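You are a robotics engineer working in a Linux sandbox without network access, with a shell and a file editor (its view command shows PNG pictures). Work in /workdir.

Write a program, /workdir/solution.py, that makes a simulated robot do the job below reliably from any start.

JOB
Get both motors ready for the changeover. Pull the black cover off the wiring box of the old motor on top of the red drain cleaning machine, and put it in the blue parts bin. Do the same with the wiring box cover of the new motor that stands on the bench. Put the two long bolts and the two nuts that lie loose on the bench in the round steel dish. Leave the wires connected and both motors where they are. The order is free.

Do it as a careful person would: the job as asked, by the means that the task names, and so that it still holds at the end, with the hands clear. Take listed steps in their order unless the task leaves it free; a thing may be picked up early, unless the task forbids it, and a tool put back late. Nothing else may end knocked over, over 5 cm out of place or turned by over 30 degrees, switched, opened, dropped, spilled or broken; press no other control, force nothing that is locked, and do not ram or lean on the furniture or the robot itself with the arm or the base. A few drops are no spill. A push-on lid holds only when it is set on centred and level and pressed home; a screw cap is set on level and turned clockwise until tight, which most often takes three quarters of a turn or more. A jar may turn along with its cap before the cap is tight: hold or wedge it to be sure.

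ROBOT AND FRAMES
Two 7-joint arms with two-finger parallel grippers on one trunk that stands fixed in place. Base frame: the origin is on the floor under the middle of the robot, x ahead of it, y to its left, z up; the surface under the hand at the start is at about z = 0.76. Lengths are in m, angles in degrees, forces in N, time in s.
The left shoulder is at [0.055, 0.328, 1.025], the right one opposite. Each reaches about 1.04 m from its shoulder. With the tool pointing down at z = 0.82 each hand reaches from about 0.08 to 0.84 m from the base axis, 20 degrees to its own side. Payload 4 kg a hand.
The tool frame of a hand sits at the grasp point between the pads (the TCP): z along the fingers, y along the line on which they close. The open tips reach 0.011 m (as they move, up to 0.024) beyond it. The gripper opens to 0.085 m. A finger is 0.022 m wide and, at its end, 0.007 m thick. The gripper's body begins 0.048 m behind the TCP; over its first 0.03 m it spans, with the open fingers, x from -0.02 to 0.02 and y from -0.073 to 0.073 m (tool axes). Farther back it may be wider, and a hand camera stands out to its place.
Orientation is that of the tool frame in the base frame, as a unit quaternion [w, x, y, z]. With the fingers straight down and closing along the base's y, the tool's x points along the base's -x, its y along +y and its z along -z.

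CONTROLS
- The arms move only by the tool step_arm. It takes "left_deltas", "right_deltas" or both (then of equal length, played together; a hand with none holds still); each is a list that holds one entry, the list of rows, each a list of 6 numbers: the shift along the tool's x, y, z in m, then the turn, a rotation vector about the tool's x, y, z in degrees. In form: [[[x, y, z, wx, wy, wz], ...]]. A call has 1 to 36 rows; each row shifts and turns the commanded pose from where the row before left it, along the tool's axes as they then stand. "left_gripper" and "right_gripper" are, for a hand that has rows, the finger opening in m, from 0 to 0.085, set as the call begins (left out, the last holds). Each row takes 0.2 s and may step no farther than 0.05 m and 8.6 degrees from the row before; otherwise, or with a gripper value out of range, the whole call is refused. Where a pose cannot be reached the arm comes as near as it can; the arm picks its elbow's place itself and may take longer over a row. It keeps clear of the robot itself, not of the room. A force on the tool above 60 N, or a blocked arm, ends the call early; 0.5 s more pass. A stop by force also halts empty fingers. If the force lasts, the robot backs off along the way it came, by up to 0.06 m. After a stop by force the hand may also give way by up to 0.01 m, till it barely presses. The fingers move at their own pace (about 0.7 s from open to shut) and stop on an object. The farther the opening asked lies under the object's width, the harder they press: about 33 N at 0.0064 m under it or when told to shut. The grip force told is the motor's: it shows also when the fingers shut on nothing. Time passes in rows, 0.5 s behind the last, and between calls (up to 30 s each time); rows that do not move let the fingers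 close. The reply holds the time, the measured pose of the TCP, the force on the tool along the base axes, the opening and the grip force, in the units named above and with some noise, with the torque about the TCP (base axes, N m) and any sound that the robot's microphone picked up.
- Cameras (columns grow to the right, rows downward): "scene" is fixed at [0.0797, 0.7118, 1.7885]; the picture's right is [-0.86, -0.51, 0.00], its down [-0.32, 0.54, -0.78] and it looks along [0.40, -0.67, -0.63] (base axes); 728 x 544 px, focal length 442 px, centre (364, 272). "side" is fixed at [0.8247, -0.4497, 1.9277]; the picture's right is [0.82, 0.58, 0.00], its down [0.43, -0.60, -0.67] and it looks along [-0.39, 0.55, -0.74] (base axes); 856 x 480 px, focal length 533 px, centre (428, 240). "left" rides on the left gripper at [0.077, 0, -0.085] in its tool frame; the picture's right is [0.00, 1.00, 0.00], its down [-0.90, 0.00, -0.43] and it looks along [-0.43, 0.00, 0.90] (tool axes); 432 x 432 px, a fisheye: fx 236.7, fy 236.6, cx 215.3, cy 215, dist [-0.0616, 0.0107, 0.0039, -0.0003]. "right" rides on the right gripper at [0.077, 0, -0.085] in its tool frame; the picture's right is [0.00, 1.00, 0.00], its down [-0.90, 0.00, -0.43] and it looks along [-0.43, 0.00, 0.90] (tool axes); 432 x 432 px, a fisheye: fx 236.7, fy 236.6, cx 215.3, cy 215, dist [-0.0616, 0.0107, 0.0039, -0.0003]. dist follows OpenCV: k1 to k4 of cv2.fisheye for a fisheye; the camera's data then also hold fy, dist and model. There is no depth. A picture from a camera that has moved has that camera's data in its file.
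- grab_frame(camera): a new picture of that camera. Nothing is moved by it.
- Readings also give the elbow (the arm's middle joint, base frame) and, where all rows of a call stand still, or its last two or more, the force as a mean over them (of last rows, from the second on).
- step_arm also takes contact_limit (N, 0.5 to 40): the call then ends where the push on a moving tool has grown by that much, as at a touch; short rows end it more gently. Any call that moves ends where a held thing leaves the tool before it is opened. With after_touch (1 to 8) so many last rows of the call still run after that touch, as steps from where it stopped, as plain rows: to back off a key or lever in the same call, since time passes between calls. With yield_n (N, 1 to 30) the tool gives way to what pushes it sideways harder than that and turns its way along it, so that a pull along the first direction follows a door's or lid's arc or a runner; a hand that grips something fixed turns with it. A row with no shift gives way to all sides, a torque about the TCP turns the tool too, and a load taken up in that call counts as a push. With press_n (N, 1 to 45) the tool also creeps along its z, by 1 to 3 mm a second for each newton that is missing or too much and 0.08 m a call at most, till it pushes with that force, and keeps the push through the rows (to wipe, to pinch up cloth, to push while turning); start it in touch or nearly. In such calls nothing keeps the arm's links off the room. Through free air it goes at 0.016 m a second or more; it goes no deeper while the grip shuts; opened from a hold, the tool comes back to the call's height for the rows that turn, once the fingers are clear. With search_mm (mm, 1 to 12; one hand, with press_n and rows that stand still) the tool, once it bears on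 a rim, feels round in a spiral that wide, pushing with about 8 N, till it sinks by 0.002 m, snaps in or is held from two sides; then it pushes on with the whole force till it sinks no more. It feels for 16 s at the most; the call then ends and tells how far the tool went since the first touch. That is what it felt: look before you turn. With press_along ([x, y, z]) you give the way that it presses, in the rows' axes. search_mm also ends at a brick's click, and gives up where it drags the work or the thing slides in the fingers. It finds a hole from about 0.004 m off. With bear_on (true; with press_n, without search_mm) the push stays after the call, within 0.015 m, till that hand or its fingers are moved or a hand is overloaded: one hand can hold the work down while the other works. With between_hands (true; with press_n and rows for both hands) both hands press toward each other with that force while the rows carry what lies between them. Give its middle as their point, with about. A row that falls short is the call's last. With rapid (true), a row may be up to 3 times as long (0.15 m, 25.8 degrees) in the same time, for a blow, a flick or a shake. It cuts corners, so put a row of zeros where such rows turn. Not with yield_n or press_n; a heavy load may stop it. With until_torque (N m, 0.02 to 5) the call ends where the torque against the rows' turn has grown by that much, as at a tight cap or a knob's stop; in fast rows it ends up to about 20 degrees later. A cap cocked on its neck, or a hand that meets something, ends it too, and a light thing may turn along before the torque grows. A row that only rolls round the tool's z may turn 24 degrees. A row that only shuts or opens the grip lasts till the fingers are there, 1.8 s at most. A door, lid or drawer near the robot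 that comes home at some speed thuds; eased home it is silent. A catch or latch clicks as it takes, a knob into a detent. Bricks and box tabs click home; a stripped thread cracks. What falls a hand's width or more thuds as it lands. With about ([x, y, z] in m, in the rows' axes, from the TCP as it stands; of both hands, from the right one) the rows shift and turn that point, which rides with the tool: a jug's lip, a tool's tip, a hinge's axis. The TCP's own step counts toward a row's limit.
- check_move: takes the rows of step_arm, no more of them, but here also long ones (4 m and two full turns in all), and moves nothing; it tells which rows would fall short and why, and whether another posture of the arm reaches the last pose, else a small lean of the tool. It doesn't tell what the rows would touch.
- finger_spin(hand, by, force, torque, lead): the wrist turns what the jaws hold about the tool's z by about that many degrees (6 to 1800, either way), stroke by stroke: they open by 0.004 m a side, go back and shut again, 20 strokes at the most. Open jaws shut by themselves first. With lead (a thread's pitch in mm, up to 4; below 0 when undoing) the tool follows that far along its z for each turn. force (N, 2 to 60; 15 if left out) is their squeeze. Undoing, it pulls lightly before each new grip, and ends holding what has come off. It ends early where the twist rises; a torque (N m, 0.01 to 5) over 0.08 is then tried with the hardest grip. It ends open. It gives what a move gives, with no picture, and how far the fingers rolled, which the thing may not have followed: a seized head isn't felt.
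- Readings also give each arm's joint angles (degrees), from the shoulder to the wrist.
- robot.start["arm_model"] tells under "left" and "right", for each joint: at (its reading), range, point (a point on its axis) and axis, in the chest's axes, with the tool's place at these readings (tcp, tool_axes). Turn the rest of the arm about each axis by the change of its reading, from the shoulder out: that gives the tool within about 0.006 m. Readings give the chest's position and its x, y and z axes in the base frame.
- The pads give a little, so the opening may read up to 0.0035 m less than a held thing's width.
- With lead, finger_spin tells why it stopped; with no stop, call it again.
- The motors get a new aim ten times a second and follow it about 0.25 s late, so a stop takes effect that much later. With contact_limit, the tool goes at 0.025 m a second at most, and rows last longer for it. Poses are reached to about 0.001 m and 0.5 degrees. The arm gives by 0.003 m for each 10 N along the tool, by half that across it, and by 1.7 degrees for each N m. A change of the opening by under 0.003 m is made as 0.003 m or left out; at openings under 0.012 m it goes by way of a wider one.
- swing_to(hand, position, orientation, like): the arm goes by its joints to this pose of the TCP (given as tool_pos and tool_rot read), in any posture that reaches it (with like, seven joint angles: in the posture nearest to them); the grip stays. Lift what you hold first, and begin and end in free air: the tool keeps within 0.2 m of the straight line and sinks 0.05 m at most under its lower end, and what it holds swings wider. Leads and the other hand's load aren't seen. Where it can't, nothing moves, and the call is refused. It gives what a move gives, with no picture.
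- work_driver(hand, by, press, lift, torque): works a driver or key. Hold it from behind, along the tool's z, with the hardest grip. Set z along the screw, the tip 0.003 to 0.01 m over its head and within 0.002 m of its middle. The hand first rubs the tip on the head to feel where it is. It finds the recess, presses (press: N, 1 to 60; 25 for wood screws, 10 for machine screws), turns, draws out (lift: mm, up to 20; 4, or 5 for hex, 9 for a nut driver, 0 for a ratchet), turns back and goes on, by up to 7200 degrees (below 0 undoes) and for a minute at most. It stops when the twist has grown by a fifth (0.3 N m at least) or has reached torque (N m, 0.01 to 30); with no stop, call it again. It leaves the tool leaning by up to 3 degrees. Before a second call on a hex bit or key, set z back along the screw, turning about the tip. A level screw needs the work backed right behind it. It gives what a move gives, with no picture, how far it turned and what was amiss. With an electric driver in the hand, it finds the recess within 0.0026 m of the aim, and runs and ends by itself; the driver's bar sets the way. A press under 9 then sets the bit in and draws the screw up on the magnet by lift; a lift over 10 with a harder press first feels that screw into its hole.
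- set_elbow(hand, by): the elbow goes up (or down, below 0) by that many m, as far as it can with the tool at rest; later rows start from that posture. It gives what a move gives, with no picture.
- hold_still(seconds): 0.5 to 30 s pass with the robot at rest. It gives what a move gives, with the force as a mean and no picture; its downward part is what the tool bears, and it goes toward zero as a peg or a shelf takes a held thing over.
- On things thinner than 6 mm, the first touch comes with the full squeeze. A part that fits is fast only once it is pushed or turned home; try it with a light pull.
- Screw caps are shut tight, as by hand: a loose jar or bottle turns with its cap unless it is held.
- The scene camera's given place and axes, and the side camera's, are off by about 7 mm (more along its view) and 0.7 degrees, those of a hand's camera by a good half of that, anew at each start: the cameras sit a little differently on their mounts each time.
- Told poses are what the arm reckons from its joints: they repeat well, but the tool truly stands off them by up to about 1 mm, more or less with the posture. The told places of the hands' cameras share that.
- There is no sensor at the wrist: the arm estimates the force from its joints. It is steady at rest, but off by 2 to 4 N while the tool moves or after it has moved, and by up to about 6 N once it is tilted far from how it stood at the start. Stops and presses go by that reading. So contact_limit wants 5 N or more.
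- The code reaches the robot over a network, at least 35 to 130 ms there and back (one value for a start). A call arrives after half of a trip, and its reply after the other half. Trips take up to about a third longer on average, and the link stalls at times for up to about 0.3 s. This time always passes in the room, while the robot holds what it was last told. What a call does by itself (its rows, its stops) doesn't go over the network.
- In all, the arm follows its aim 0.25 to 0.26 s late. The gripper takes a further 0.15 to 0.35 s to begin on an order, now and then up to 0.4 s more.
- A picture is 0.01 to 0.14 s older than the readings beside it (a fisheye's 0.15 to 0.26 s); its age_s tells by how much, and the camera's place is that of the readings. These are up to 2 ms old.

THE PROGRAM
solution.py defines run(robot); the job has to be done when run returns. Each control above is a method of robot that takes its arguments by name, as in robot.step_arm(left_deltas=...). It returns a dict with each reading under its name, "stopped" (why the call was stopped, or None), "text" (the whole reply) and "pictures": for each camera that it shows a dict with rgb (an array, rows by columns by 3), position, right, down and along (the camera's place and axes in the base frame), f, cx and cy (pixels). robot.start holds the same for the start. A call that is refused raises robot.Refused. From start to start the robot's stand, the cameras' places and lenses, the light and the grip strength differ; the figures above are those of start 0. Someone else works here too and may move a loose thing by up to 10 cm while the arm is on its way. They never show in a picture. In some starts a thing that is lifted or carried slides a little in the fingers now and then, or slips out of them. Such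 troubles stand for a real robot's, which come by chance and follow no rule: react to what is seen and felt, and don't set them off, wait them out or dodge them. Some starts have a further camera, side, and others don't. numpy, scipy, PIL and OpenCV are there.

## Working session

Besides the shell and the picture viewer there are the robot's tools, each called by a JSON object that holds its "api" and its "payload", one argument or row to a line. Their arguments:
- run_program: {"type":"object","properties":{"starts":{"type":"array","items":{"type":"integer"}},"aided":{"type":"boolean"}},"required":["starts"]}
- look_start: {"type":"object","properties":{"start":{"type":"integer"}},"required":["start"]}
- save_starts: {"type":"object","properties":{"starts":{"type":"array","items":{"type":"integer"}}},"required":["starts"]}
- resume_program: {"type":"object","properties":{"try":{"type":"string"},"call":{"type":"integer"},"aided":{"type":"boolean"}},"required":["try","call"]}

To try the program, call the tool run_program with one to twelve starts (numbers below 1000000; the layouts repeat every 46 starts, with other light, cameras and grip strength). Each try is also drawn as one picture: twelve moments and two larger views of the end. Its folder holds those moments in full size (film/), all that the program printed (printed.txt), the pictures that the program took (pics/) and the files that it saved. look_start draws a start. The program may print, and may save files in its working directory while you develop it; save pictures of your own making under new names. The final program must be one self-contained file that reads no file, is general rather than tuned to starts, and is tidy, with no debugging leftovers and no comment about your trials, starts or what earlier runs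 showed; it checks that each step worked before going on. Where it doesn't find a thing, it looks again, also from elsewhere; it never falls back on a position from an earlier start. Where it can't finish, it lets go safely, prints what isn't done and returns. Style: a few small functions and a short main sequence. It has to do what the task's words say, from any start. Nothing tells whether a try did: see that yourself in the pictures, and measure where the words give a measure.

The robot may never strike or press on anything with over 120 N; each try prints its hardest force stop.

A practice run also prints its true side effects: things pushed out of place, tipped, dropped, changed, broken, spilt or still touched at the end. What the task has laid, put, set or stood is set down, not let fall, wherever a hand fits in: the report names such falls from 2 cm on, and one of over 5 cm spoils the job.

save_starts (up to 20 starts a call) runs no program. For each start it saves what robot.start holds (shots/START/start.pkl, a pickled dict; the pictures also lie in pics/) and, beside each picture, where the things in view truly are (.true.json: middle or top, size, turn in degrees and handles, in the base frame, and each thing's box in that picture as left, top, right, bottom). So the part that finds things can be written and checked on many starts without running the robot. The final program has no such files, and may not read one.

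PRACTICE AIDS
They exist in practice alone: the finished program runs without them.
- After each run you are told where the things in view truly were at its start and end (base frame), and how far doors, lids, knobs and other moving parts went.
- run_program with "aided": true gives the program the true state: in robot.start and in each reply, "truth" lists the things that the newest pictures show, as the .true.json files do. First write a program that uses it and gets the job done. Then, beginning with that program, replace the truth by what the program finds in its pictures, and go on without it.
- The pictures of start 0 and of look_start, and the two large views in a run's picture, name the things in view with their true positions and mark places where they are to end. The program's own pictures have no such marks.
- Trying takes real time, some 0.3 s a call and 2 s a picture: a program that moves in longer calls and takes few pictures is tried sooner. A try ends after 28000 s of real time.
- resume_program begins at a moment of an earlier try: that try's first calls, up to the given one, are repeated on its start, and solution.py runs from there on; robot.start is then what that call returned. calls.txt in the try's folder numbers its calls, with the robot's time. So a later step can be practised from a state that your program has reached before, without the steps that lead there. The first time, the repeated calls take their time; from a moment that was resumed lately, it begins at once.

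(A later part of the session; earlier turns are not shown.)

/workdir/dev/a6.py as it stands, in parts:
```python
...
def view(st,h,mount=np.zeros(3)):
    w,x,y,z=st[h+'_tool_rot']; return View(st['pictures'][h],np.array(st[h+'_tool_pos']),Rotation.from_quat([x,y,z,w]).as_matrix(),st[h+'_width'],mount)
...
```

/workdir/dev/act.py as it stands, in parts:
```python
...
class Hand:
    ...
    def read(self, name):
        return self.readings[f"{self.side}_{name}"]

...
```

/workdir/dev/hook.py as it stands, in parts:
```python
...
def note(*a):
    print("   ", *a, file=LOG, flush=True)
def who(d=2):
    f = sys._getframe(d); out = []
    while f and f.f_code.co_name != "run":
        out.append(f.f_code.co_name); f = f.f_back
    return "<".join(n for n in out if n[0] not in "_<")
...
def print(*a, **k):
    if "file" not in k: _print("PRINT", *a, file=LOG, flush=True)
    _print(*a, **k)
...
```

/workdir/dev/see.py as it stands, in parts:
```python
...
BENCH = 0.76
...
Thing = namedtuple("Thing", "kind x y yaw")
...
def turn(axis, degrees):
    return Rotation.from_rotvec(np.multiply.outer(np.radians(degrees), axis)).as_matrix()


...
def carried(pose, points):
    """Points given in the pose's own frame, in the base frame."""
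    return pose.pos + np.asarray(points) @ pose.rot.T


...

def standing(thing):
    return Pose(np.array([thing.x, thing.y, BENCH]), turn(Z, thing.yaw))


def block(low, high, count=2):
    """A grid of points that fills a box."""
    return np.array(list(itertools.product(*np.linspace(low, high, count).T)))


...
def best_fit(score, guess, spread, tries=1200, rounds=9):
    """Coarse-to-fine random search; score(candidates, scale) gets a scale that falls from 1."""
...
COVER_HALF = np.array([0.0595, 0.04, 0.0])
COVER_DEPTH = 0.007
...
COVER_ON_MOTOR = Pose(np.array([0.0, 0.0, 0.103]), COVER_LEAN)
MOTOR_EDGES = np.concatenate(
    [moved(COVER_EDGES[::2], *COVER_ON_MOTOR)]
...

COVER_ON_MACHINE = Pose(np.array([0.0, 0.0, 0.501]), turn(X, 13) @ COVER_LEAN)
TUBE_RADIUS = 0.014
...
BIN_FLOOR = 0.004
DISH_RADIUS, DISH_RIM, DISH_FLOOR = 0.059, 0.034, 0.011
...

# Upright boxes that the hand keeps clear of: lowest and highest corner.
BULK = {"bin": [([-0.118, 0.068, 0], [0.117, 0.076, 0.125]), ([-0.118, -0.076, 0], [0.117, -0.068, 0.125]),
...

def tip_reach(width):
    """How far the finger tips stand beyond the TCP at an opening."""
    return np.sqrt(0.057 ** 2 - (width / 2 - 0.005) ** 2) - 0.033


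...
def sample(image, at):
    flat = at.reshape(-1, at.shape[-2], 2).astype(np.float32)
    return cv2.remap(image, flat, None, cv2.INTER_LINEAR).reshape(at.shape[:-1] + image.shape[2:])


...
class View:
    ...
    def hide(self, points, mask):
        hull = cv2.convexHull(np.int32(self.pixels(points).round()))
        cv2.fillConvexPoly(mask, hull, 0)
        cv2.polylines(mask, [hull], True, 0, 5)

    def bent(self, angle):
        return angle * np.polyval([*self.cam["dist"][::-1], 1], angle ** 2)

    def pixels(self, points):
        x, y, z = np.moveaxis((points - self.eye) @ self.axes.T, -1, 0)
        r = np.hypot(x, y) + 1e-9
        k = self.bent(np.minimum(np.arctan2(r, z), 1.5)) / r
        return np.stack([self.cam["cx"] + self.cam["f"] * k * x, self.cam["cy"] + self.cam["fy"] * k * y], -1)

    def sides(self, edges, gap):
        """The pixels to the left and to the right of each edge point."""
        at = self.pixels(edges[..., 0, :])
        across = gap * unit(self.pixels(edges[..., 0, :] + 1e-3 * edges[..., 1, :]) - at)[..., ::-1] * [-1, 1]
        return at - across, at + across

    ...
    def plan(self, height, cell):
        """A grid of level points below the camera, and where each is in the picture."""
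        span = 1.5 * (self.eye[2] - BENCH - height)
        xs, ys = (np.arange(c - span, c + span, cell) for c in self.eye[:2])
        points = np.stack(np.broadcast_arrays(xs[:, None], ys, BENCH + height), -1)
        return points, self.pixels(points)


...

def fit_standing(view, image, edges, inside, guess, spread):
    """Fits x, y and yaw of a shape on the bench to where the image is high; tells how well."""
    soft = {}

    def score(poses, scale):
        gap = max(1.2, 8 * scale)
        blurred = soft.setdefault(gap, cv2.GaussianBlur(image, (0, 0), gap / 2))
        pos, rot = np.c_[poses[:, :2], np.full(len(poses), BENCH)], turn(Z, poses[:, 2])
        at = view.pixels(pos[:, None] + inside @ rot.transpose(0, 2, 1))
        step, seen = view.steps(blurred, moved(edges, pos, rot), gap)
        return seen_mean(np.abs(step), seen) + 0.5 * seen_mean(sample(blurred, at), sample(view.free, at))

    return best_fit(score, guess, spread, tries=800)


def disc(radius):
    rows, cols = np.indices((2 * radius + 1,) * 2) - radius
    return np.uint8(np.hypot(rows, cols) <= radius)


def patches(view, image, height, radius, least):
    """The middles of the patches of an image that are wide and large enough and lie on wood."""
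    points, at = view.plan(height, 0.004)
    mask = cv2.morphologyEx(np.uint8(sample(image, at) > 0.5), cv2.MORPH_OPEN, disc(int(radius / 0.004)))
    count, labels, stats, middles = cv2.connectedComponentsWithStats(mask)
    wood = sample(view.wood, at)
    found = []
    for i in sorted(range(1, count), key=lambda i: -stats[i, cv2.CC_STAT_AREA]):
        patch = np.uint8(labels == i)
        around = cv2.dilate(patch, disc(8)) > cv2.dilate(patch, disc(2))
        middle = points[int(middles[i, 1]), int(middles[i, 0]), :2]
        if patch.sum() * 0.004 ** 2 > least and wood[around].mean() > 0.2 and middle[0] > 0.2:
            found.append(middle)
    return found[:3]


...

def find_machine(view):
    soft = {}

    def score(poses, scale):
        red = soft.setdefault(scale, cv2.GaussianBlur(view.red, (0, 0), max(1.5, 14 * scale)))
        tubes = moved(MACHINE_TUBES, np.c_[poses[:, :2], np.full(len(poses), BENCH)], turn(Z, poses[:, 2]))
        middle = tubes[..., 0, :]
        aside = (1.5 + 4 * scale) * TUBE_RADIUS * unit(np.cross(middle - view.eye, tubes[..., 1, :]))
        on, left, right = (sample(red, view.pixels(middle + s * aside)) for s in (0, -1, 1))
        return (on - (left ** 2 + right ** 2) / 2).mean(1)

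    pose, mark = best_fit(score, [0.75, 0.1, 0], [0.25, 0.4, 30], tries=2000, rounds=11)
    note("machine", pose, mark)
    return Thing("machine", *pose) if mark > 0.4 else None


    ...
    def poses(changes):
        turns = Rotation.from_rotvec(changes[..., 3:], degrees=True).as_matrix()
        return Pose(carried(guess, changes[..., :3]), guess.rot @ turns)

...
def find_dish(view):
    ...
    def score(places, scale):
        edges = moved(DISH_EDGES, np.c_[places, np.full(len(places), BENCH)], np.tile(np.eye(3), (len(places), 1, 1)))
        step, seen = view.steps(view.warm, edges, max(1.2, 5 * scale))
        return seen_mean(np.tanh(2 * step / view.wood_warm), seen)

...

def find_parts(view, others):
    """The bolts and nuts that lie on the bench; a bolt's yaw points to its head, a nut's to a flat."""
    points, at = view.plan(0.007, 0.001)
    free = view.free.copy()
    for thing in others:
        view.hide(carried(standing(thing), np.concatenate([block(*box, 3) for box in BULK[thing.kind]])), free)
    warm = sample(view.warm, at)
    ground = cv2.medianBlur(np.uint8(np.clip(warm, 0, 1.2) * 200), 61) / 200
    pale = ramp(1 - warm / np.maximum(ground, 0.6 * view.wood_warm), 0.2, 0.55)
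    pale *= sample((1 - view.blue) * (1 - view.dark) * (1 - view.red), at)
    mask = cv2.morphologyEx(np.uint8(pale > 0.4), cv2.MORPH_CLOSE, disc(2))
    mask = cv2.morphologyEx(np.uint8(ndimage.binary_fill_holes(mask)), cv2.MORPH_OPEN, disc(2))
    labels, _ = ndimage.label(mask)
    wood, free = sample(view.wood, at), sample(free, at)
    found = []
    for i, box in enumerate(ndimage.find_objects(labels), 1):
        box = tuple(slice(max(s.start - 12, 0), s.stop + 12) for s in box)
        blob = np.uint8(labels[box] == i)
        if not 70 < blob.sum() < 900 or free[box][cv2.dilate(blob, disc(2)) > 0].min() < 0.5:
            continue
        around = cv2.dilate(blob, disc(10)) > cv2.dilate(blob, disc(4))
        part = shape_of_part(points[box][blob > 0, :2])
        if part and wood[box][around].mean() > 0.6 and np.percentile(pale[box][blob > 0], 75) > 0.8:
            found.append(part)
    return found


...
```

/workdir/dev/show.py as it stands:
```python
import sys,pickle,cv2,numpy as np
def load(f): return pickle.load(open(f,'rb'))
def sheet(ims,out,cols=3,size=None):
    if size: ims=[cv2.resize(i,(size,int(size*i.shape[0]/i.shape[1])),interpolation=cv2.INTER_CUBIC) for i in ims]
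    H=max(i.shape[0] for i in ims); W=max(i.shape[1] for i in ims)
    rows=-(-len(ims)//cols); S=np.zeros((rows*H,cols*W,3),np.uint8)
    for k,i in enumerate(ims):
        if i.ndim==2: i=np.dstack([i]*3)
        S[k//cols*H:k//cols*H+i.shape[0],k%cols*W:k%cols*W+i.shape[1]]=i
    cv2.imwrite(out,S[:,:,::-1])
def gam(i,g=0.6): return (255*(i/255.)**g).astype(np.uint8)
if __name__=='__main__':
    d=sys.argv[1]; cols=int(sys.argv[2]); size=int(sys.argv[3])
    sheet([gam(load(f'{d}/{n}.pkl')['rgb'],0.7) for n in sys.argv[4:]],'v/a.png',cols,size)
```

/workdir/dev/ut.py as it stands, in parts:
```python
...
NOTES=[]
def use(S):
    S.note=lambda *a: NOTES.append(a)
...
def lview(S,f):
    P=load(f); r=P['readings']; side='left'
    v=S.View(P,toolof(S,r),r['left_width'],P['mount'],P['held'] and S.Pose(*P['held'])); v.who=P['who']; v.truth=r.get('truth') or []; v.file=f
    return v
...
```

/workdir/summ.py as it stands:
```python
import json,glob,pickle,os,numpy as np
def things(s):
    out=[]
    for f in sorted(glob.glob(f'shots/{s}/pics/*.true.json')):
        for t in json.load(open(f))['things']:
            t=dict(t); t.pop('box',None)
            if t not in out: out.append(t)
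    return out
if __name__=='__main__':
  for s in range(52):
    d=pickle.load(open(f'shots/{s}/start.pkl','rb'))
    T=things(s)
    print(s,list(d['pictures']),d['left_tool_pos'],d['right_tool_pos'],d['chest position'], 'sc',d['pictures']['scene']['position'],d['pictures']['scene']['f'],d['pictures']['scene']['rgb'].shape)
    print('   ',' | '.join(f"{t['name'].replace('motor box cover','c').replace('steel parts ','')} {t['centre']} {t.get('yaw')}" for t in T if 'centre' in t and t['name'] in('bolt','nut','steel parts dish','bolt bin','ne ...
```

```bash
cd /workdir; python3 - <<'EOF'
s=open('dev/see.py').read()
a=s.index('def find_parts')
s=s[:a]+'''def find_parts(view, things):
    """The bolts and nuts that lie on the bench; a bolt's yaw points to its head."""
    free = view.free.copy()
    for thing in things:
        for box in BOXES[thing.kind]:
            view.hide(carried(standing(thing), block(*box, 3)), free)
    points, at = view.plan(0.007, 0.002)
    warm, seen = sample(view.warm, at), sample(free, at)
    ground = cv2.medianBlur(np.uint8(np.clip(warm, 0, 1.2) * 200), 25) / np.float32(200)
    pale = cv2.GaussianBlur(seen * (ground - warm) * sample(view.metal + view.wood, at), (0, 0), 2)
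    peaks = (pale == cv2.dilate(pale, disc(5))) & (pale > 0.2 * ground) & (ground > 0.3 * view.wood_warm)
    found = []
    for place in points[peaks][np.argsort(-pale[peaks])[:16], :2]:
        if all(np.hypot(*(place - part[1:3])) > PART_SHAPES[part.kind][..., 0].max() for part in found):
            found += fit_part(view, free, "bolt", place) or fit_part(view, free, "nut", place)
    return found


def fit_part(view, free, kind, place):
    """Fits a part near a place, by how much less warm it is than the wood on each of its sides."""
    shape = PART_SHAPES[kind]

    def contrasts(poses):
        points = shape.reshape(-1, 3) @ turn(Z, poses[:, 2]).transpose(0, 2, 1)
        at = view.pixels(points + np.c_[poses[:, :2], np.full(len(poses), BENCH)][:, None])
        inside, outside = np.moveaxis(sample(view.warm, at).reshape(-1, *shape.shape[:3]).mean(3), 2, 0)
        seen = sample(free, at).reshape(len(poses), len(shape), -1).min(2)
        steel = sample(1 - view.dark - view.blue, at).reshape(-1, *shape.shape[:3])[:, :, 0].mean((1, 2))
        contrast = (outside - inside) / np.maximum(outside, 0.4 * view.wood_warm)
        return np.where(seen > 0.5, np.minimum(contrast, 1), 0.3) * np.minimum(1, 1.5 * steel[:, None])

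    def score(poses, scale):
        contrast = contrasts(poses)
        return contrast.mean(1) + 0.5 * contrast.min(1)

    reach = shape[:, 0, :, 0].max()
    pose, _ = best_fit(score, [*place, 0], [reach, reach, 180], tries=int(5e4 * reach), rounds=8)
    contrast = contrasts(pose[None])[0]
    note(kind, pose, np.sort(contrast).round(2))
    return [Thing(kind, *pose)] if contrast.mean() > 0.45 and contrast.min() > 0.2 else []
'''
a=s.index('MOTOR_EDGES ='); b=s.index('COVER_ON_MACHINE')
s=s[:a]+s[b:]
a=s.index('# Upright boxes that'); b=s.index('def tip_reach')
s=s[:a]+'''# Each thing as boxes, given by their lowest and highest corner.
BOXES = {"bin": [([-0.118, 0.068, 0], [0.117, 0.076, 0.125]), ([-0.118, -0.076, 0], [0.117, -0.068, 0.125]),
                 ([0.107, -0.075, 0], [0.117, 0.075, 0.125]), ([-0.114, -0.075, 0], [-0.108, 0.075, 0.066]),
                 ([-0.113, -0.072, 0], [0.113, 0.072, BIN_FLOOR])],
         "motor": [([0.002, -0.059, 0.1], [0.06, 0.059, 0.139]), ([-0.008, -0.059, 0.062], [0.05, 0.059, 0.1]),
                   ([0.09, -0.145, 0.055], [0.134, -0.09, 0.095]), ([0.085, 0.09, 0.112], [0.11, 0.1, 0.138])]
         + [([0.112 - x, -0.09, 0.075 - z], [0.112 + x, 0.09, 0.075 + z])
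            for x, z in ((0.074, 0.022), (0.054, 0.054), (0.022, 0.074))],
         "machine": [([-0.055, -0.22, 0], [0.3, 0.21, 0.58]), ([-0.09, -0.32, 0], [0, -0.1, 0.4])],
         "dish": [([-x, -y, 0], [x, y, DISH_RIM]) for x, y in ((0.06, 0.022), (0.022, 0.06), (0.046, 0.046))],
         "cover": [(-COVER_HALF, COVER_HALF + COVER_DEPTH * Z)],
         "bolt": [([-0.029, -0.01, 0], [0.029, 0.01, 0.017])],
         "nut": [([-0.009, -0.009, 0], [0.009, 0.009, 0.008])]}


def flank(inside, outside, along):
    """Three points on a part's edge and three on the bench beside them."""
    return [[np.add(point, share * np.array(along)) for share in (-1, 0, 1)] for point in (inside, outside)]


PART_SHAPES = {
    "bolt": np.array([flank([x, s * 0.002, 0.009], [x, s * 0.011, 0.009], 0.005 * X)
                      for x in (-0.02, -0.005, 0.01) for s in (-1, 1)]
                     + [flank([0.0255, s * 0.005, 0.009], [0.0255, s * 0.017, 0.009], 0.002 * X) for s in (-1, 1)]
                     + [flank([s * 0.026, 0, 0.009], [s * 0.038, 0, 0.009], 0.002 * Y) for s in (-1, 1)]),
    "nut": np.array([flank([0.0065, 0, 0.006], [0.015, 0, 0.004], 0.002 * Y) @ turn(Z, a) for a in range(0, 360, 45)])}


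'''+s[b:]
a=s.index('def fit_standing'); b=s.index('def disc(')
s=s[:a]+s[b:]
a=s.index('def patches'); b=s.index('def find_machine')
s=s[:a]+'''def fit_boxes(view, kind, patch):
    """Fits a thing so that sight lines to a patch meet its boxes and those to bare wood pass by."""
    rng, picked = np.random.default_rng(0), []
    for own, other in ((patch, ~patch & (view.free > 0)), (view.wood > 0.9, patch)):
        weight = (own / (5 + ndimage.distance_transform_edt(~other)) ** 1.5).ravel() + 1e-12
        picked.append(rng.choice(own.size, 200, p=weight / weight.sum()))
    lines = view.sight.reshape(-1, 3)[np.concatenate(picked)]
    boxes = np.float32(BOXES[kind])

    def score(poses, scale):
        rot = turn(Z, poses[:, 2])
        eye = np.float32((view.eye - on_bench(poses))[:, None] @ rot).T
        per_metre = np.float32(1 / (lines @ rot + 1e-9)).T.copy()
        met = False
        for low, high in boxes[..., None, None]:
            a, b = (low - eye) * per_metre, (high - eye) * per_metre
            met = met | (np.minimum(a, b).max(0, initial=0) < np.maximum(a, b).min(0))
        return (met.T == (np.arange(400) < 200)).mean(1)

    middle, line = boxes.mean((0, 1)), view.sight[patch].mean(0)
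    guess = view.eye + line * (BENCH + middle[2] - view.eye[2]) / line[2] - middle
    pose, mark = best_fit(score, [*guess[:2], 0], [0.09, 0.09, 90], tries=500, rounds=10)
    return Thing(kind, *pose), mark


def find_by_colour(view, kind, colour, things, least):
    """The best fit of a thing to the wide patches of its colour that no other thing accounts for."""
    mask = np.uint8(colour * view.without(things) * (view.sight[..., 2] < -0.6) > 0.5)
    labels, count = ndimage.label(cv2.morphologyEx(mask, cv2.MORPH_OPEN, disc(4)))
    fits = []
    for patch in (labels == i + 1 for i in range(count)):
        around = (cv2.dilate(np.uint8(patch), disc(8)) > patch) & (view.free > 0)
        if patch.sum() > 1000 and view.wood[around].mean() > 0.25:
            thing, mark = fit_boxes(view, kind, patch)
            tops = np.concatenate([block([*low[:2], high[2]], high) for low, high in BOXES[kind]])
            note(kind, np.array(thing[1:]), mark, sample(view.free, view.pixels(carried(standing(thing), tops))).mean())
            if mark > least and sample(view.free, view.pixels(carried(standing(thing), tops))).mean() > 0.4:
                fits.append((mark, thing))
    return max(fits)[1] if fits else None


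'''+s[b:]
s=s.replace('''def standing(thing):''','''def on_bench(places):
    return np.c_[places[:, :2], np.full(len(places), BENCH)]


def standing(thing):''')
s=s.replace("np.c_[poses[:, :2], np.full(len(poses), BENCH)]","on_bench(poses)").replace("np.c_[places, np.full(len(places), BENCH)]","on_bench(places)")
s=s.replace('''    free = view.free.copy()
    for thing in things:
        for box in BOXES[thing.kind]:
            view.hide(carried(standing(thing), block(*box, 3)), free)
''','''    free = view.without(things)
''')
s=s.replace('''    def bent(self''','''    def without(self, things):
        """The mask of the pixels that show neither the hand nor any of the things."""
        free = self.free.copy()
        for thing in things:
            for box in BOXES[thing.kind]:
                self.hide(carried(standing(thing), block(*box, 4)), free)
        return free

    def bent(self''')
open('dev/see.py','w').write(s)
EOF
cat > dev/b8.py <<'EOF'
from ut import *
import see as S; use(S)
from multiprocessing import Pool
cv2.setNumThreads(1)
def known(v,f):
    st=int(f.split('start')[1].split('/')[0]); out={}
    for t in v.truth:
        if 'centre' not in t: continue
        c=t['centre']
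        if t['name']=='bolt bin': out['bin']=S.Thing('bin',c[0],c[1],t['yaw']+90)
        if t['name']=='steel parts dish': out['dish']=S.Thing('dish',c[0],c[1],0)
        if t['name']=='new motor': out['motor']=S.Thing('motor',c[0]-0.094,c[1]+0.004,t['yaw']+90)
    for l in open(f[:-8]+'log.txt'):
        if l.startswith('    machine'):
            x,y,a=map(float,l.split('[')[1].split(']')[0].split()); out['machine']=S.Thing('machine',x,y,a); break
    return out
def one(f):
    v=lview(S,f); K=known(v,f); out=[]
    if v.tool.rot[2,2]>-0.85: return out
    for k in sys.argv[2:]:
        NOTES.clear(); t0=time.time()
        r=S.find_by_colour(v,k,v.blue if k=='bin' else v.dark,[K['machine']],0.8)
        m=max([n[2] for n in NOTES],default=0)
        out.append((k,f,r,np.array(K[k][1:3]) if k in K else np.array([9,9]),m,v.eye,time.time()-t0))
    return out
def files(pat,who):
    fs=[f for f in sorted(glob.glob(f'runs/{pat}*/p[0-9]*.pkl')) if int(f[-7:-4])>2]
    seen=set(); keep=[]
    for f in fs:
        P=load(f); r=P['readings']; key=(f[:-8],tuple(np.round(r['left_tool_pos'],2)),r['left_width']>0.08,str([t['centre'] for t in r.get('truth',[]) if t['name'] in('nut','bolt') and 'pick' in who]))
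        if key not in seen and any(w in P['who'] for w in who.split()): keep.append(f); seen.add(key)
    return keep
if __name__=='__main__':
    R=sum(Pool(2).map(one,files(sys.argv[1],'survey search put_cover')),[])
    for k in sys.argv[2:]:
        E=[];miss=[]
        for kk,f,r,t,m,eye,dt in R:
            if kk!=k: continue
            if r is None:
                if np.linalg.norm(eye[:2]-t)<0.16: miss.append((f[9:-4],np.round(m,2).tolist()))
                continue
            e=(np.array(r[1:3])-t)*1000
            if np.abs(e).max()>9: print(k,'BAD',f[9:-4],np.round(r[1:],3),e.round(),np.round(m,2),'dist',round(np.linalg.norm(eye[:2]-r[1:3]),2))
            else: E.append([*e,r.yaw,m,dt])
        E=np.array(E); print(k,len(E),'mean',E.mean(0),'std',E.std(0),'min',E.min(0),'max',E.max(0)); print('  miss',miss)
EOF
cat > dev/b9.py <<'EOF'
from b8 import *
def one(f):
    v=lview(S,f); K=known(v,f); NOTES.clear(); t0=time.time()
    r=S.find_parts(v,K.values()); dt=time.time()-t0; free=v.without(K.values())
    T=[t for t in v.truth if t['name'] in('nut','bolt') and t['centre'][2]<0.7725]
    out=[]
    for t in T:
        c=np.array(t['centre']); m=[p for p in r if p.kind==t['name'] and np.hypot(*(c[:2]-p[1:3]))<0.012]
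        if m:
            p=m[0]; r.remove(p); R=S.turn(S.Z,t['yaw'])[:2,:2]; e=1000*(np.array(p[1:3])-c[:2])@R
            cs=[n[2] for n in NOTES if n[0]==p.kind and n[1][0]==p.x][0]
            out.append((p.kind+(' near' if 'pick' in v.who else ' far'),f,[*e,(p.yaw-t['yaw'])%360-180 if p.kind=='bolt' else 0,cs.mean(),cs.min(),dt]))
        else:
            h=0.036 if t['name']=='bolt' else 0.014
            pts=c+S.block([-h,-0.014,0],[h,0.014,0],4)@S.turn(S.Z,t['yaw']).T
            if S.sample(free,v.pixels(pts)).min()>0.5 and np.hypot(*(c[:2]-v.eye[:2]))<0.9*(v.eye[2]-0.76):
                out.append(('MISS',f,t['name'],c,[(n[0],n[2]) for n in NOTES if np.hypot(*(n[1][:2]-c[:2]))<0.02]))
    for p in r: out.append(('FALSE',f,p.kind,np.round(p[1:],3),round(np.hypot(*(v.eye[:2]-p[1:3])),2),[n[2] for n in NOTES if n[1][0]==p.x]))
    return out
if __name__=='__main__':
    R=sum(Pool(2).map(one,files(sys.argv[1],'survey pick')),[])
    for k in ('nut far','nut near','bolt far','bolt near'):
        E=np.array([r[2] for r in R if r[0]==k]); print(k,len(E),'mean',E.mean(0).round(2),'std',E.std(0).round(2),'min',E.min(0).round(2),'max',E.max(0).round(2))
    for k in ('MISS','FALSE'):
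        L=[r for r in R if r[0]==k]; print(k,len(L))
        for r in L[:14]: print('  ',r[1][9:-4],*r[2:])
EOF
python3 dev/b8.py 01 motor bin; python3 dev/b9.py 01
```

```text
motor BAD start0/p005 [ 0.323 -0.357  2.122] [-8677. -9357.] 0.9 dist 0.36
motor BAD start0/p013 [ 0.33  -0.339  4.595] [ 12. -14.] 0.96 dist 0.11
motor BAD start0/p015 [  0.364  -0.266 -46.843] [46. 59.] 0.92 dist 0.25
motor BAD start0/p016 [ 0.33  -0.351  6.9  ] [-8670. -9351.] 0.92 dist 0.35
motor BAD start0/p038 [ 0.331 -0.335  1.51 ] [ 13. -10.] 0.92 dist 0.1
motor BAD start1/p005 [  0.393  -0.197 -32.188] [25. 28.] 0.88 dist 0.18
motor BAD start1/p037 [ 0.471 -0.321 92.391] [103. -96.] 0.92 dist 0.16
motor BAD start2/p005 [ 0.434 -0.268 -5.163] [16.  7.] 0.88 dist 0.26
motor BAD start3/p006 [ 0.376 -0.338  0.674] [  8. -13.] 0.94 dist 0.12
motor BAD start3/p035 [ 0.381 -0.338  2.363] [ 13. -13.] 0.94 dist 0.11
motor BAD start4/p029 [ 0.384 -0.275 -1.332] [16. -0.] 0.92 dist 0.06
motor BAD start6/p005 [ 0.384 -0.257  9.974] [ 16. -32.] 0.86 dist 0.25
motor BAD start6/p037 [ 0.38  -0.223  0.32 ] [12.  2.] 0.94 dist 0.04
motor BAD start7/p005 [ 0.426 -0.316 11.8  ] [  8. -41.] 0.84 dist 0.3
motor BAD start7/p006 [ 0.427 -0.28   2.051] [ 9. -5.] 0.94 dist 0.05
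motor 8 mean [ 6.475 -1.643  0.95   0.941  0.08 ] std [1.051 4.556 1.662 0.025 0.002] min [ 4.477 -8.545 -2.957  0.9    0.077] max [8.117 3.933 2.741 0.978 0.083]
  miss []
bin BAD start0/p042 [0.355 0.201 0.366] [-15.   1.] 0.99 dist 0.06
bin BAD start2/p060 [ 0.459  0.251 -0.204] [-11.   1.] 0.98 dist 0.06
bin BAD start4/p033 [ 0.437  0.252 -1.31 ] [17.  2.] 0.97 dist 0.07
bin BAD start7/p045 [0.507 0.249 1.793] [37. -1.] 0.96 dist 0.08
bin 30 mean [-2.42  -0.426  0.277  0.984  0.063] std [1.803 1.076 0.601 0.012 0.005] min [-5.521 -2.293 -1.027  0.96   0.057] max [0.52  2.238 1.574 1.    0.086]
  miss [('start0/p035', 0), ('start0/p036', 0), ('start0/p043', 0.94), ('start2/p055', 0), ('start3/p034', 0), ('start3/p039', 1.0), ('start6/p035', 1.0), ('start6/p036', 0), ('start7/p040', 0)]
nut far 29 mean [1.   0.52 0.   0.78 0.73 0.42] std [1.09 1.81 0.   0.11 0.13 0.12] min [-2.09 -2.93  0.    0.57  0.49  0.19] max [2.68 4.44 0.   0.99 0.97 0.67]
nut near 15 mean [ 0.14 -0.68  0.    0.92  0.85  0.13] std [1.02 0.99 0.   0.12 0.19 0.04] min [-2.07 -2.65  0.    0.52  0.3   0.05] max [1.65 1.52 0.   1.   1.   0.2 ]
bolt far 78 mean [ 0.65  0.73 -1.69  0.75  0.52  0.42] std [ 2.94  1.16 20.15  0.08  0.16  0.13] min [  -8.79   -1.62 -177.82    0.58    0.3     0.16] max [7.03 3.41 4.68 0.94 0.88 0.67]
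bolt near 39 mean [-2.85 -0.2  -1.5   0.86  0.64  0.14] std [ 2.03  0.85 27.49  0.11  0.23  0.05] min [  -6.72   -2.1  -170.03    0.62    0.3     0.04] max [1.89 1.44 8.38 0.99 0.97 0.29]
MISS 12
   start1/p005 nut [0.53  0.09  0.764] [('bolt', array([0.3 , 0.3 , 0.3 , 0.3 , 0.3 , 0.36, 0.41, 0.89, 0.92, 1.  ], dtype=float32))]
   start1/p008 nut [0.53  0.09  0.764] []
   start1/p009 nut [0.53  0.09  0.764] [('bolt', array([0.3 , 0.3 , 0.3 , 0.3 , 0.3 , 0.3 , 0.36, 0.81, 0.88, 0.96], dtype=float32))]
   start1/p009 nut [0.449 0.066 0.764] []
   start1/p012 nut [0.53  0.09  0.764] [('bolt', array([0.3 , 0.3 , 0.3 , 0.3 , 0.3 , 0.37, 0.4 , 0.86, 0.89, 1.  ], dtype=float32))]
   start2/p009 nut [0.512 0.002 0.764] []
   start2/p015 nut [0.58  0.04  0.764] []
   start3/p006 nut [ 0.52  -0.1    0.764] [('bolt', array([0.3 , 0.3 , 0.3 , 0.3 , 0.3 , 0.42, 0.49, 0.95, 0.99, 1.  ], dtype=float32))]
   start6/p005 nut [0.53  0.09  0.764] [('bolt', array([0.3 , 0.3 , 0.3 , 0.3 , 0.3 , 0.58, 0.59, 0.82, 0.87, 1.  ], dtype=float32))]
   start6/p009 nut [0.53  0.09  0.764] []
   start6/p009 nut [ 0.484 -0.054  0.764] [('bolt', array([0.3 , 0.3 , 0.3 , 0.3 , 0.3 , 0.49, 0.5 , 0.94, 0.95, 1.  ], dtype=float32))]
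   start6/p012 nut [0.53  0.09  0.764] []
FALSE 297
   start0/p004 bolt [  0.216   0.331 -81.951] 0.22 [array([0.3 , 0.3 , 0.3 , 0.3 , 0.3 , 0.3 , 0.8 , 0.82, 0.82, 0.85], dtype=float32)]
   start0/p005 bolt [   0.435   -0.255 -176.528] 0.24 [array([0.35, 0.36, 0.38, 0.5 , 0.67, 0.7 , 0.76, 0.76, 0.79, 0.89], dtype=float32)]
   start0/p005 bolt [ 0.605 -0.561 99.34 ] 0.58 [array([0.23, 0.24, 0.24, 0.42, 0.49, 0.51, 0.59, 0.61, 0.64, 0.72], dtype=float32)]
   start0/p005 bolt [  0.218   0.056 -75.808] 0.21 [array([0.3 , 0.3 , 0.3 , 0.32, 0.58, 0.6 , 0.68, 0.75, 0.84, 0.85], dtype=float32)]
   start0/p005 nut [  0.22   -0.063 274.58 ] 0.21 [array([0.26, 0.26, 0.58, 0.7 , 0.74, 0.88, 0.92, 0.93], dtype=float32)]
   start0/p005 nut [   0.504   -0.342 -174.456] 0.34 [array([0.3 , 0.3 , 0.31, 0.62, 0.69, 0.71, 0.76, 0.83], dtype=float32)]
   start0/p005 bolt [  0.434  -0.309 -34.871] 0.3 [array([0.25, 0.25, 0.29, 0.3 , 0.36, 0.5 , 0.59, 0.66, 0.72, 0.93], dtype=float32)]
   start0/p006 bolt [  0.456  -0.082 -56.039] 0.16 [array([0.3 , 0.3 , 0.3 , 0.3 , 0.3 , 0.3 , 0.3 , 0.95, 0.98, 1.  ], dtype=float32)]
   start0/p006 bolt [  0.302  -0.705 -97.609] 0.49 [array([0.26, 0.26, 0.36, 0.45, 0.58, 0.6 , 0.6 , 0.61, 0.63, 0.66], dtype=float32)]
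   start0/p006 bolt [  0.825  -0.346 164.231] 0.42 [array([0.29, 0.38, 0.47, 0.52, 0.57, 0.6 , 0.63, 0.64, 0.68, 0.69], dtype=float32)]
   start0/p006 bolt [ 0.3   -0.565 88.539] 0.35 [array([0.28, 0.28, 0.37, 0.44, 0.53, 0.54, 0.56, 0.7 , 0.77, 0.86], dtype=float32)]
   start0/p006 bolt [  0.302  -0.706 -97.385] 0.49 [array([0.26, 0.26, 0.35, 0.45, 0.55, 0.6 , 0.61, 0.62, 0.62, 0.66], dtype=float32)]
   start0/p006 bolt [  0.22   -0.192 -80.047] 0.2 [array([0.29, 0.29, 0.3 , 0.4 , 0.48, 0.69, 0.81, 0.81, 0.86, 0.87], dtype=float32)]
   start0/p010 bolt [  0.434  -0.256 182.18 ] 0.24 [array([0.37, 0.38, 0.38, 0.5 , 0.64, 0.73, 0.76, 0.82, 0.84, 0.89], dtype=float32)]
```

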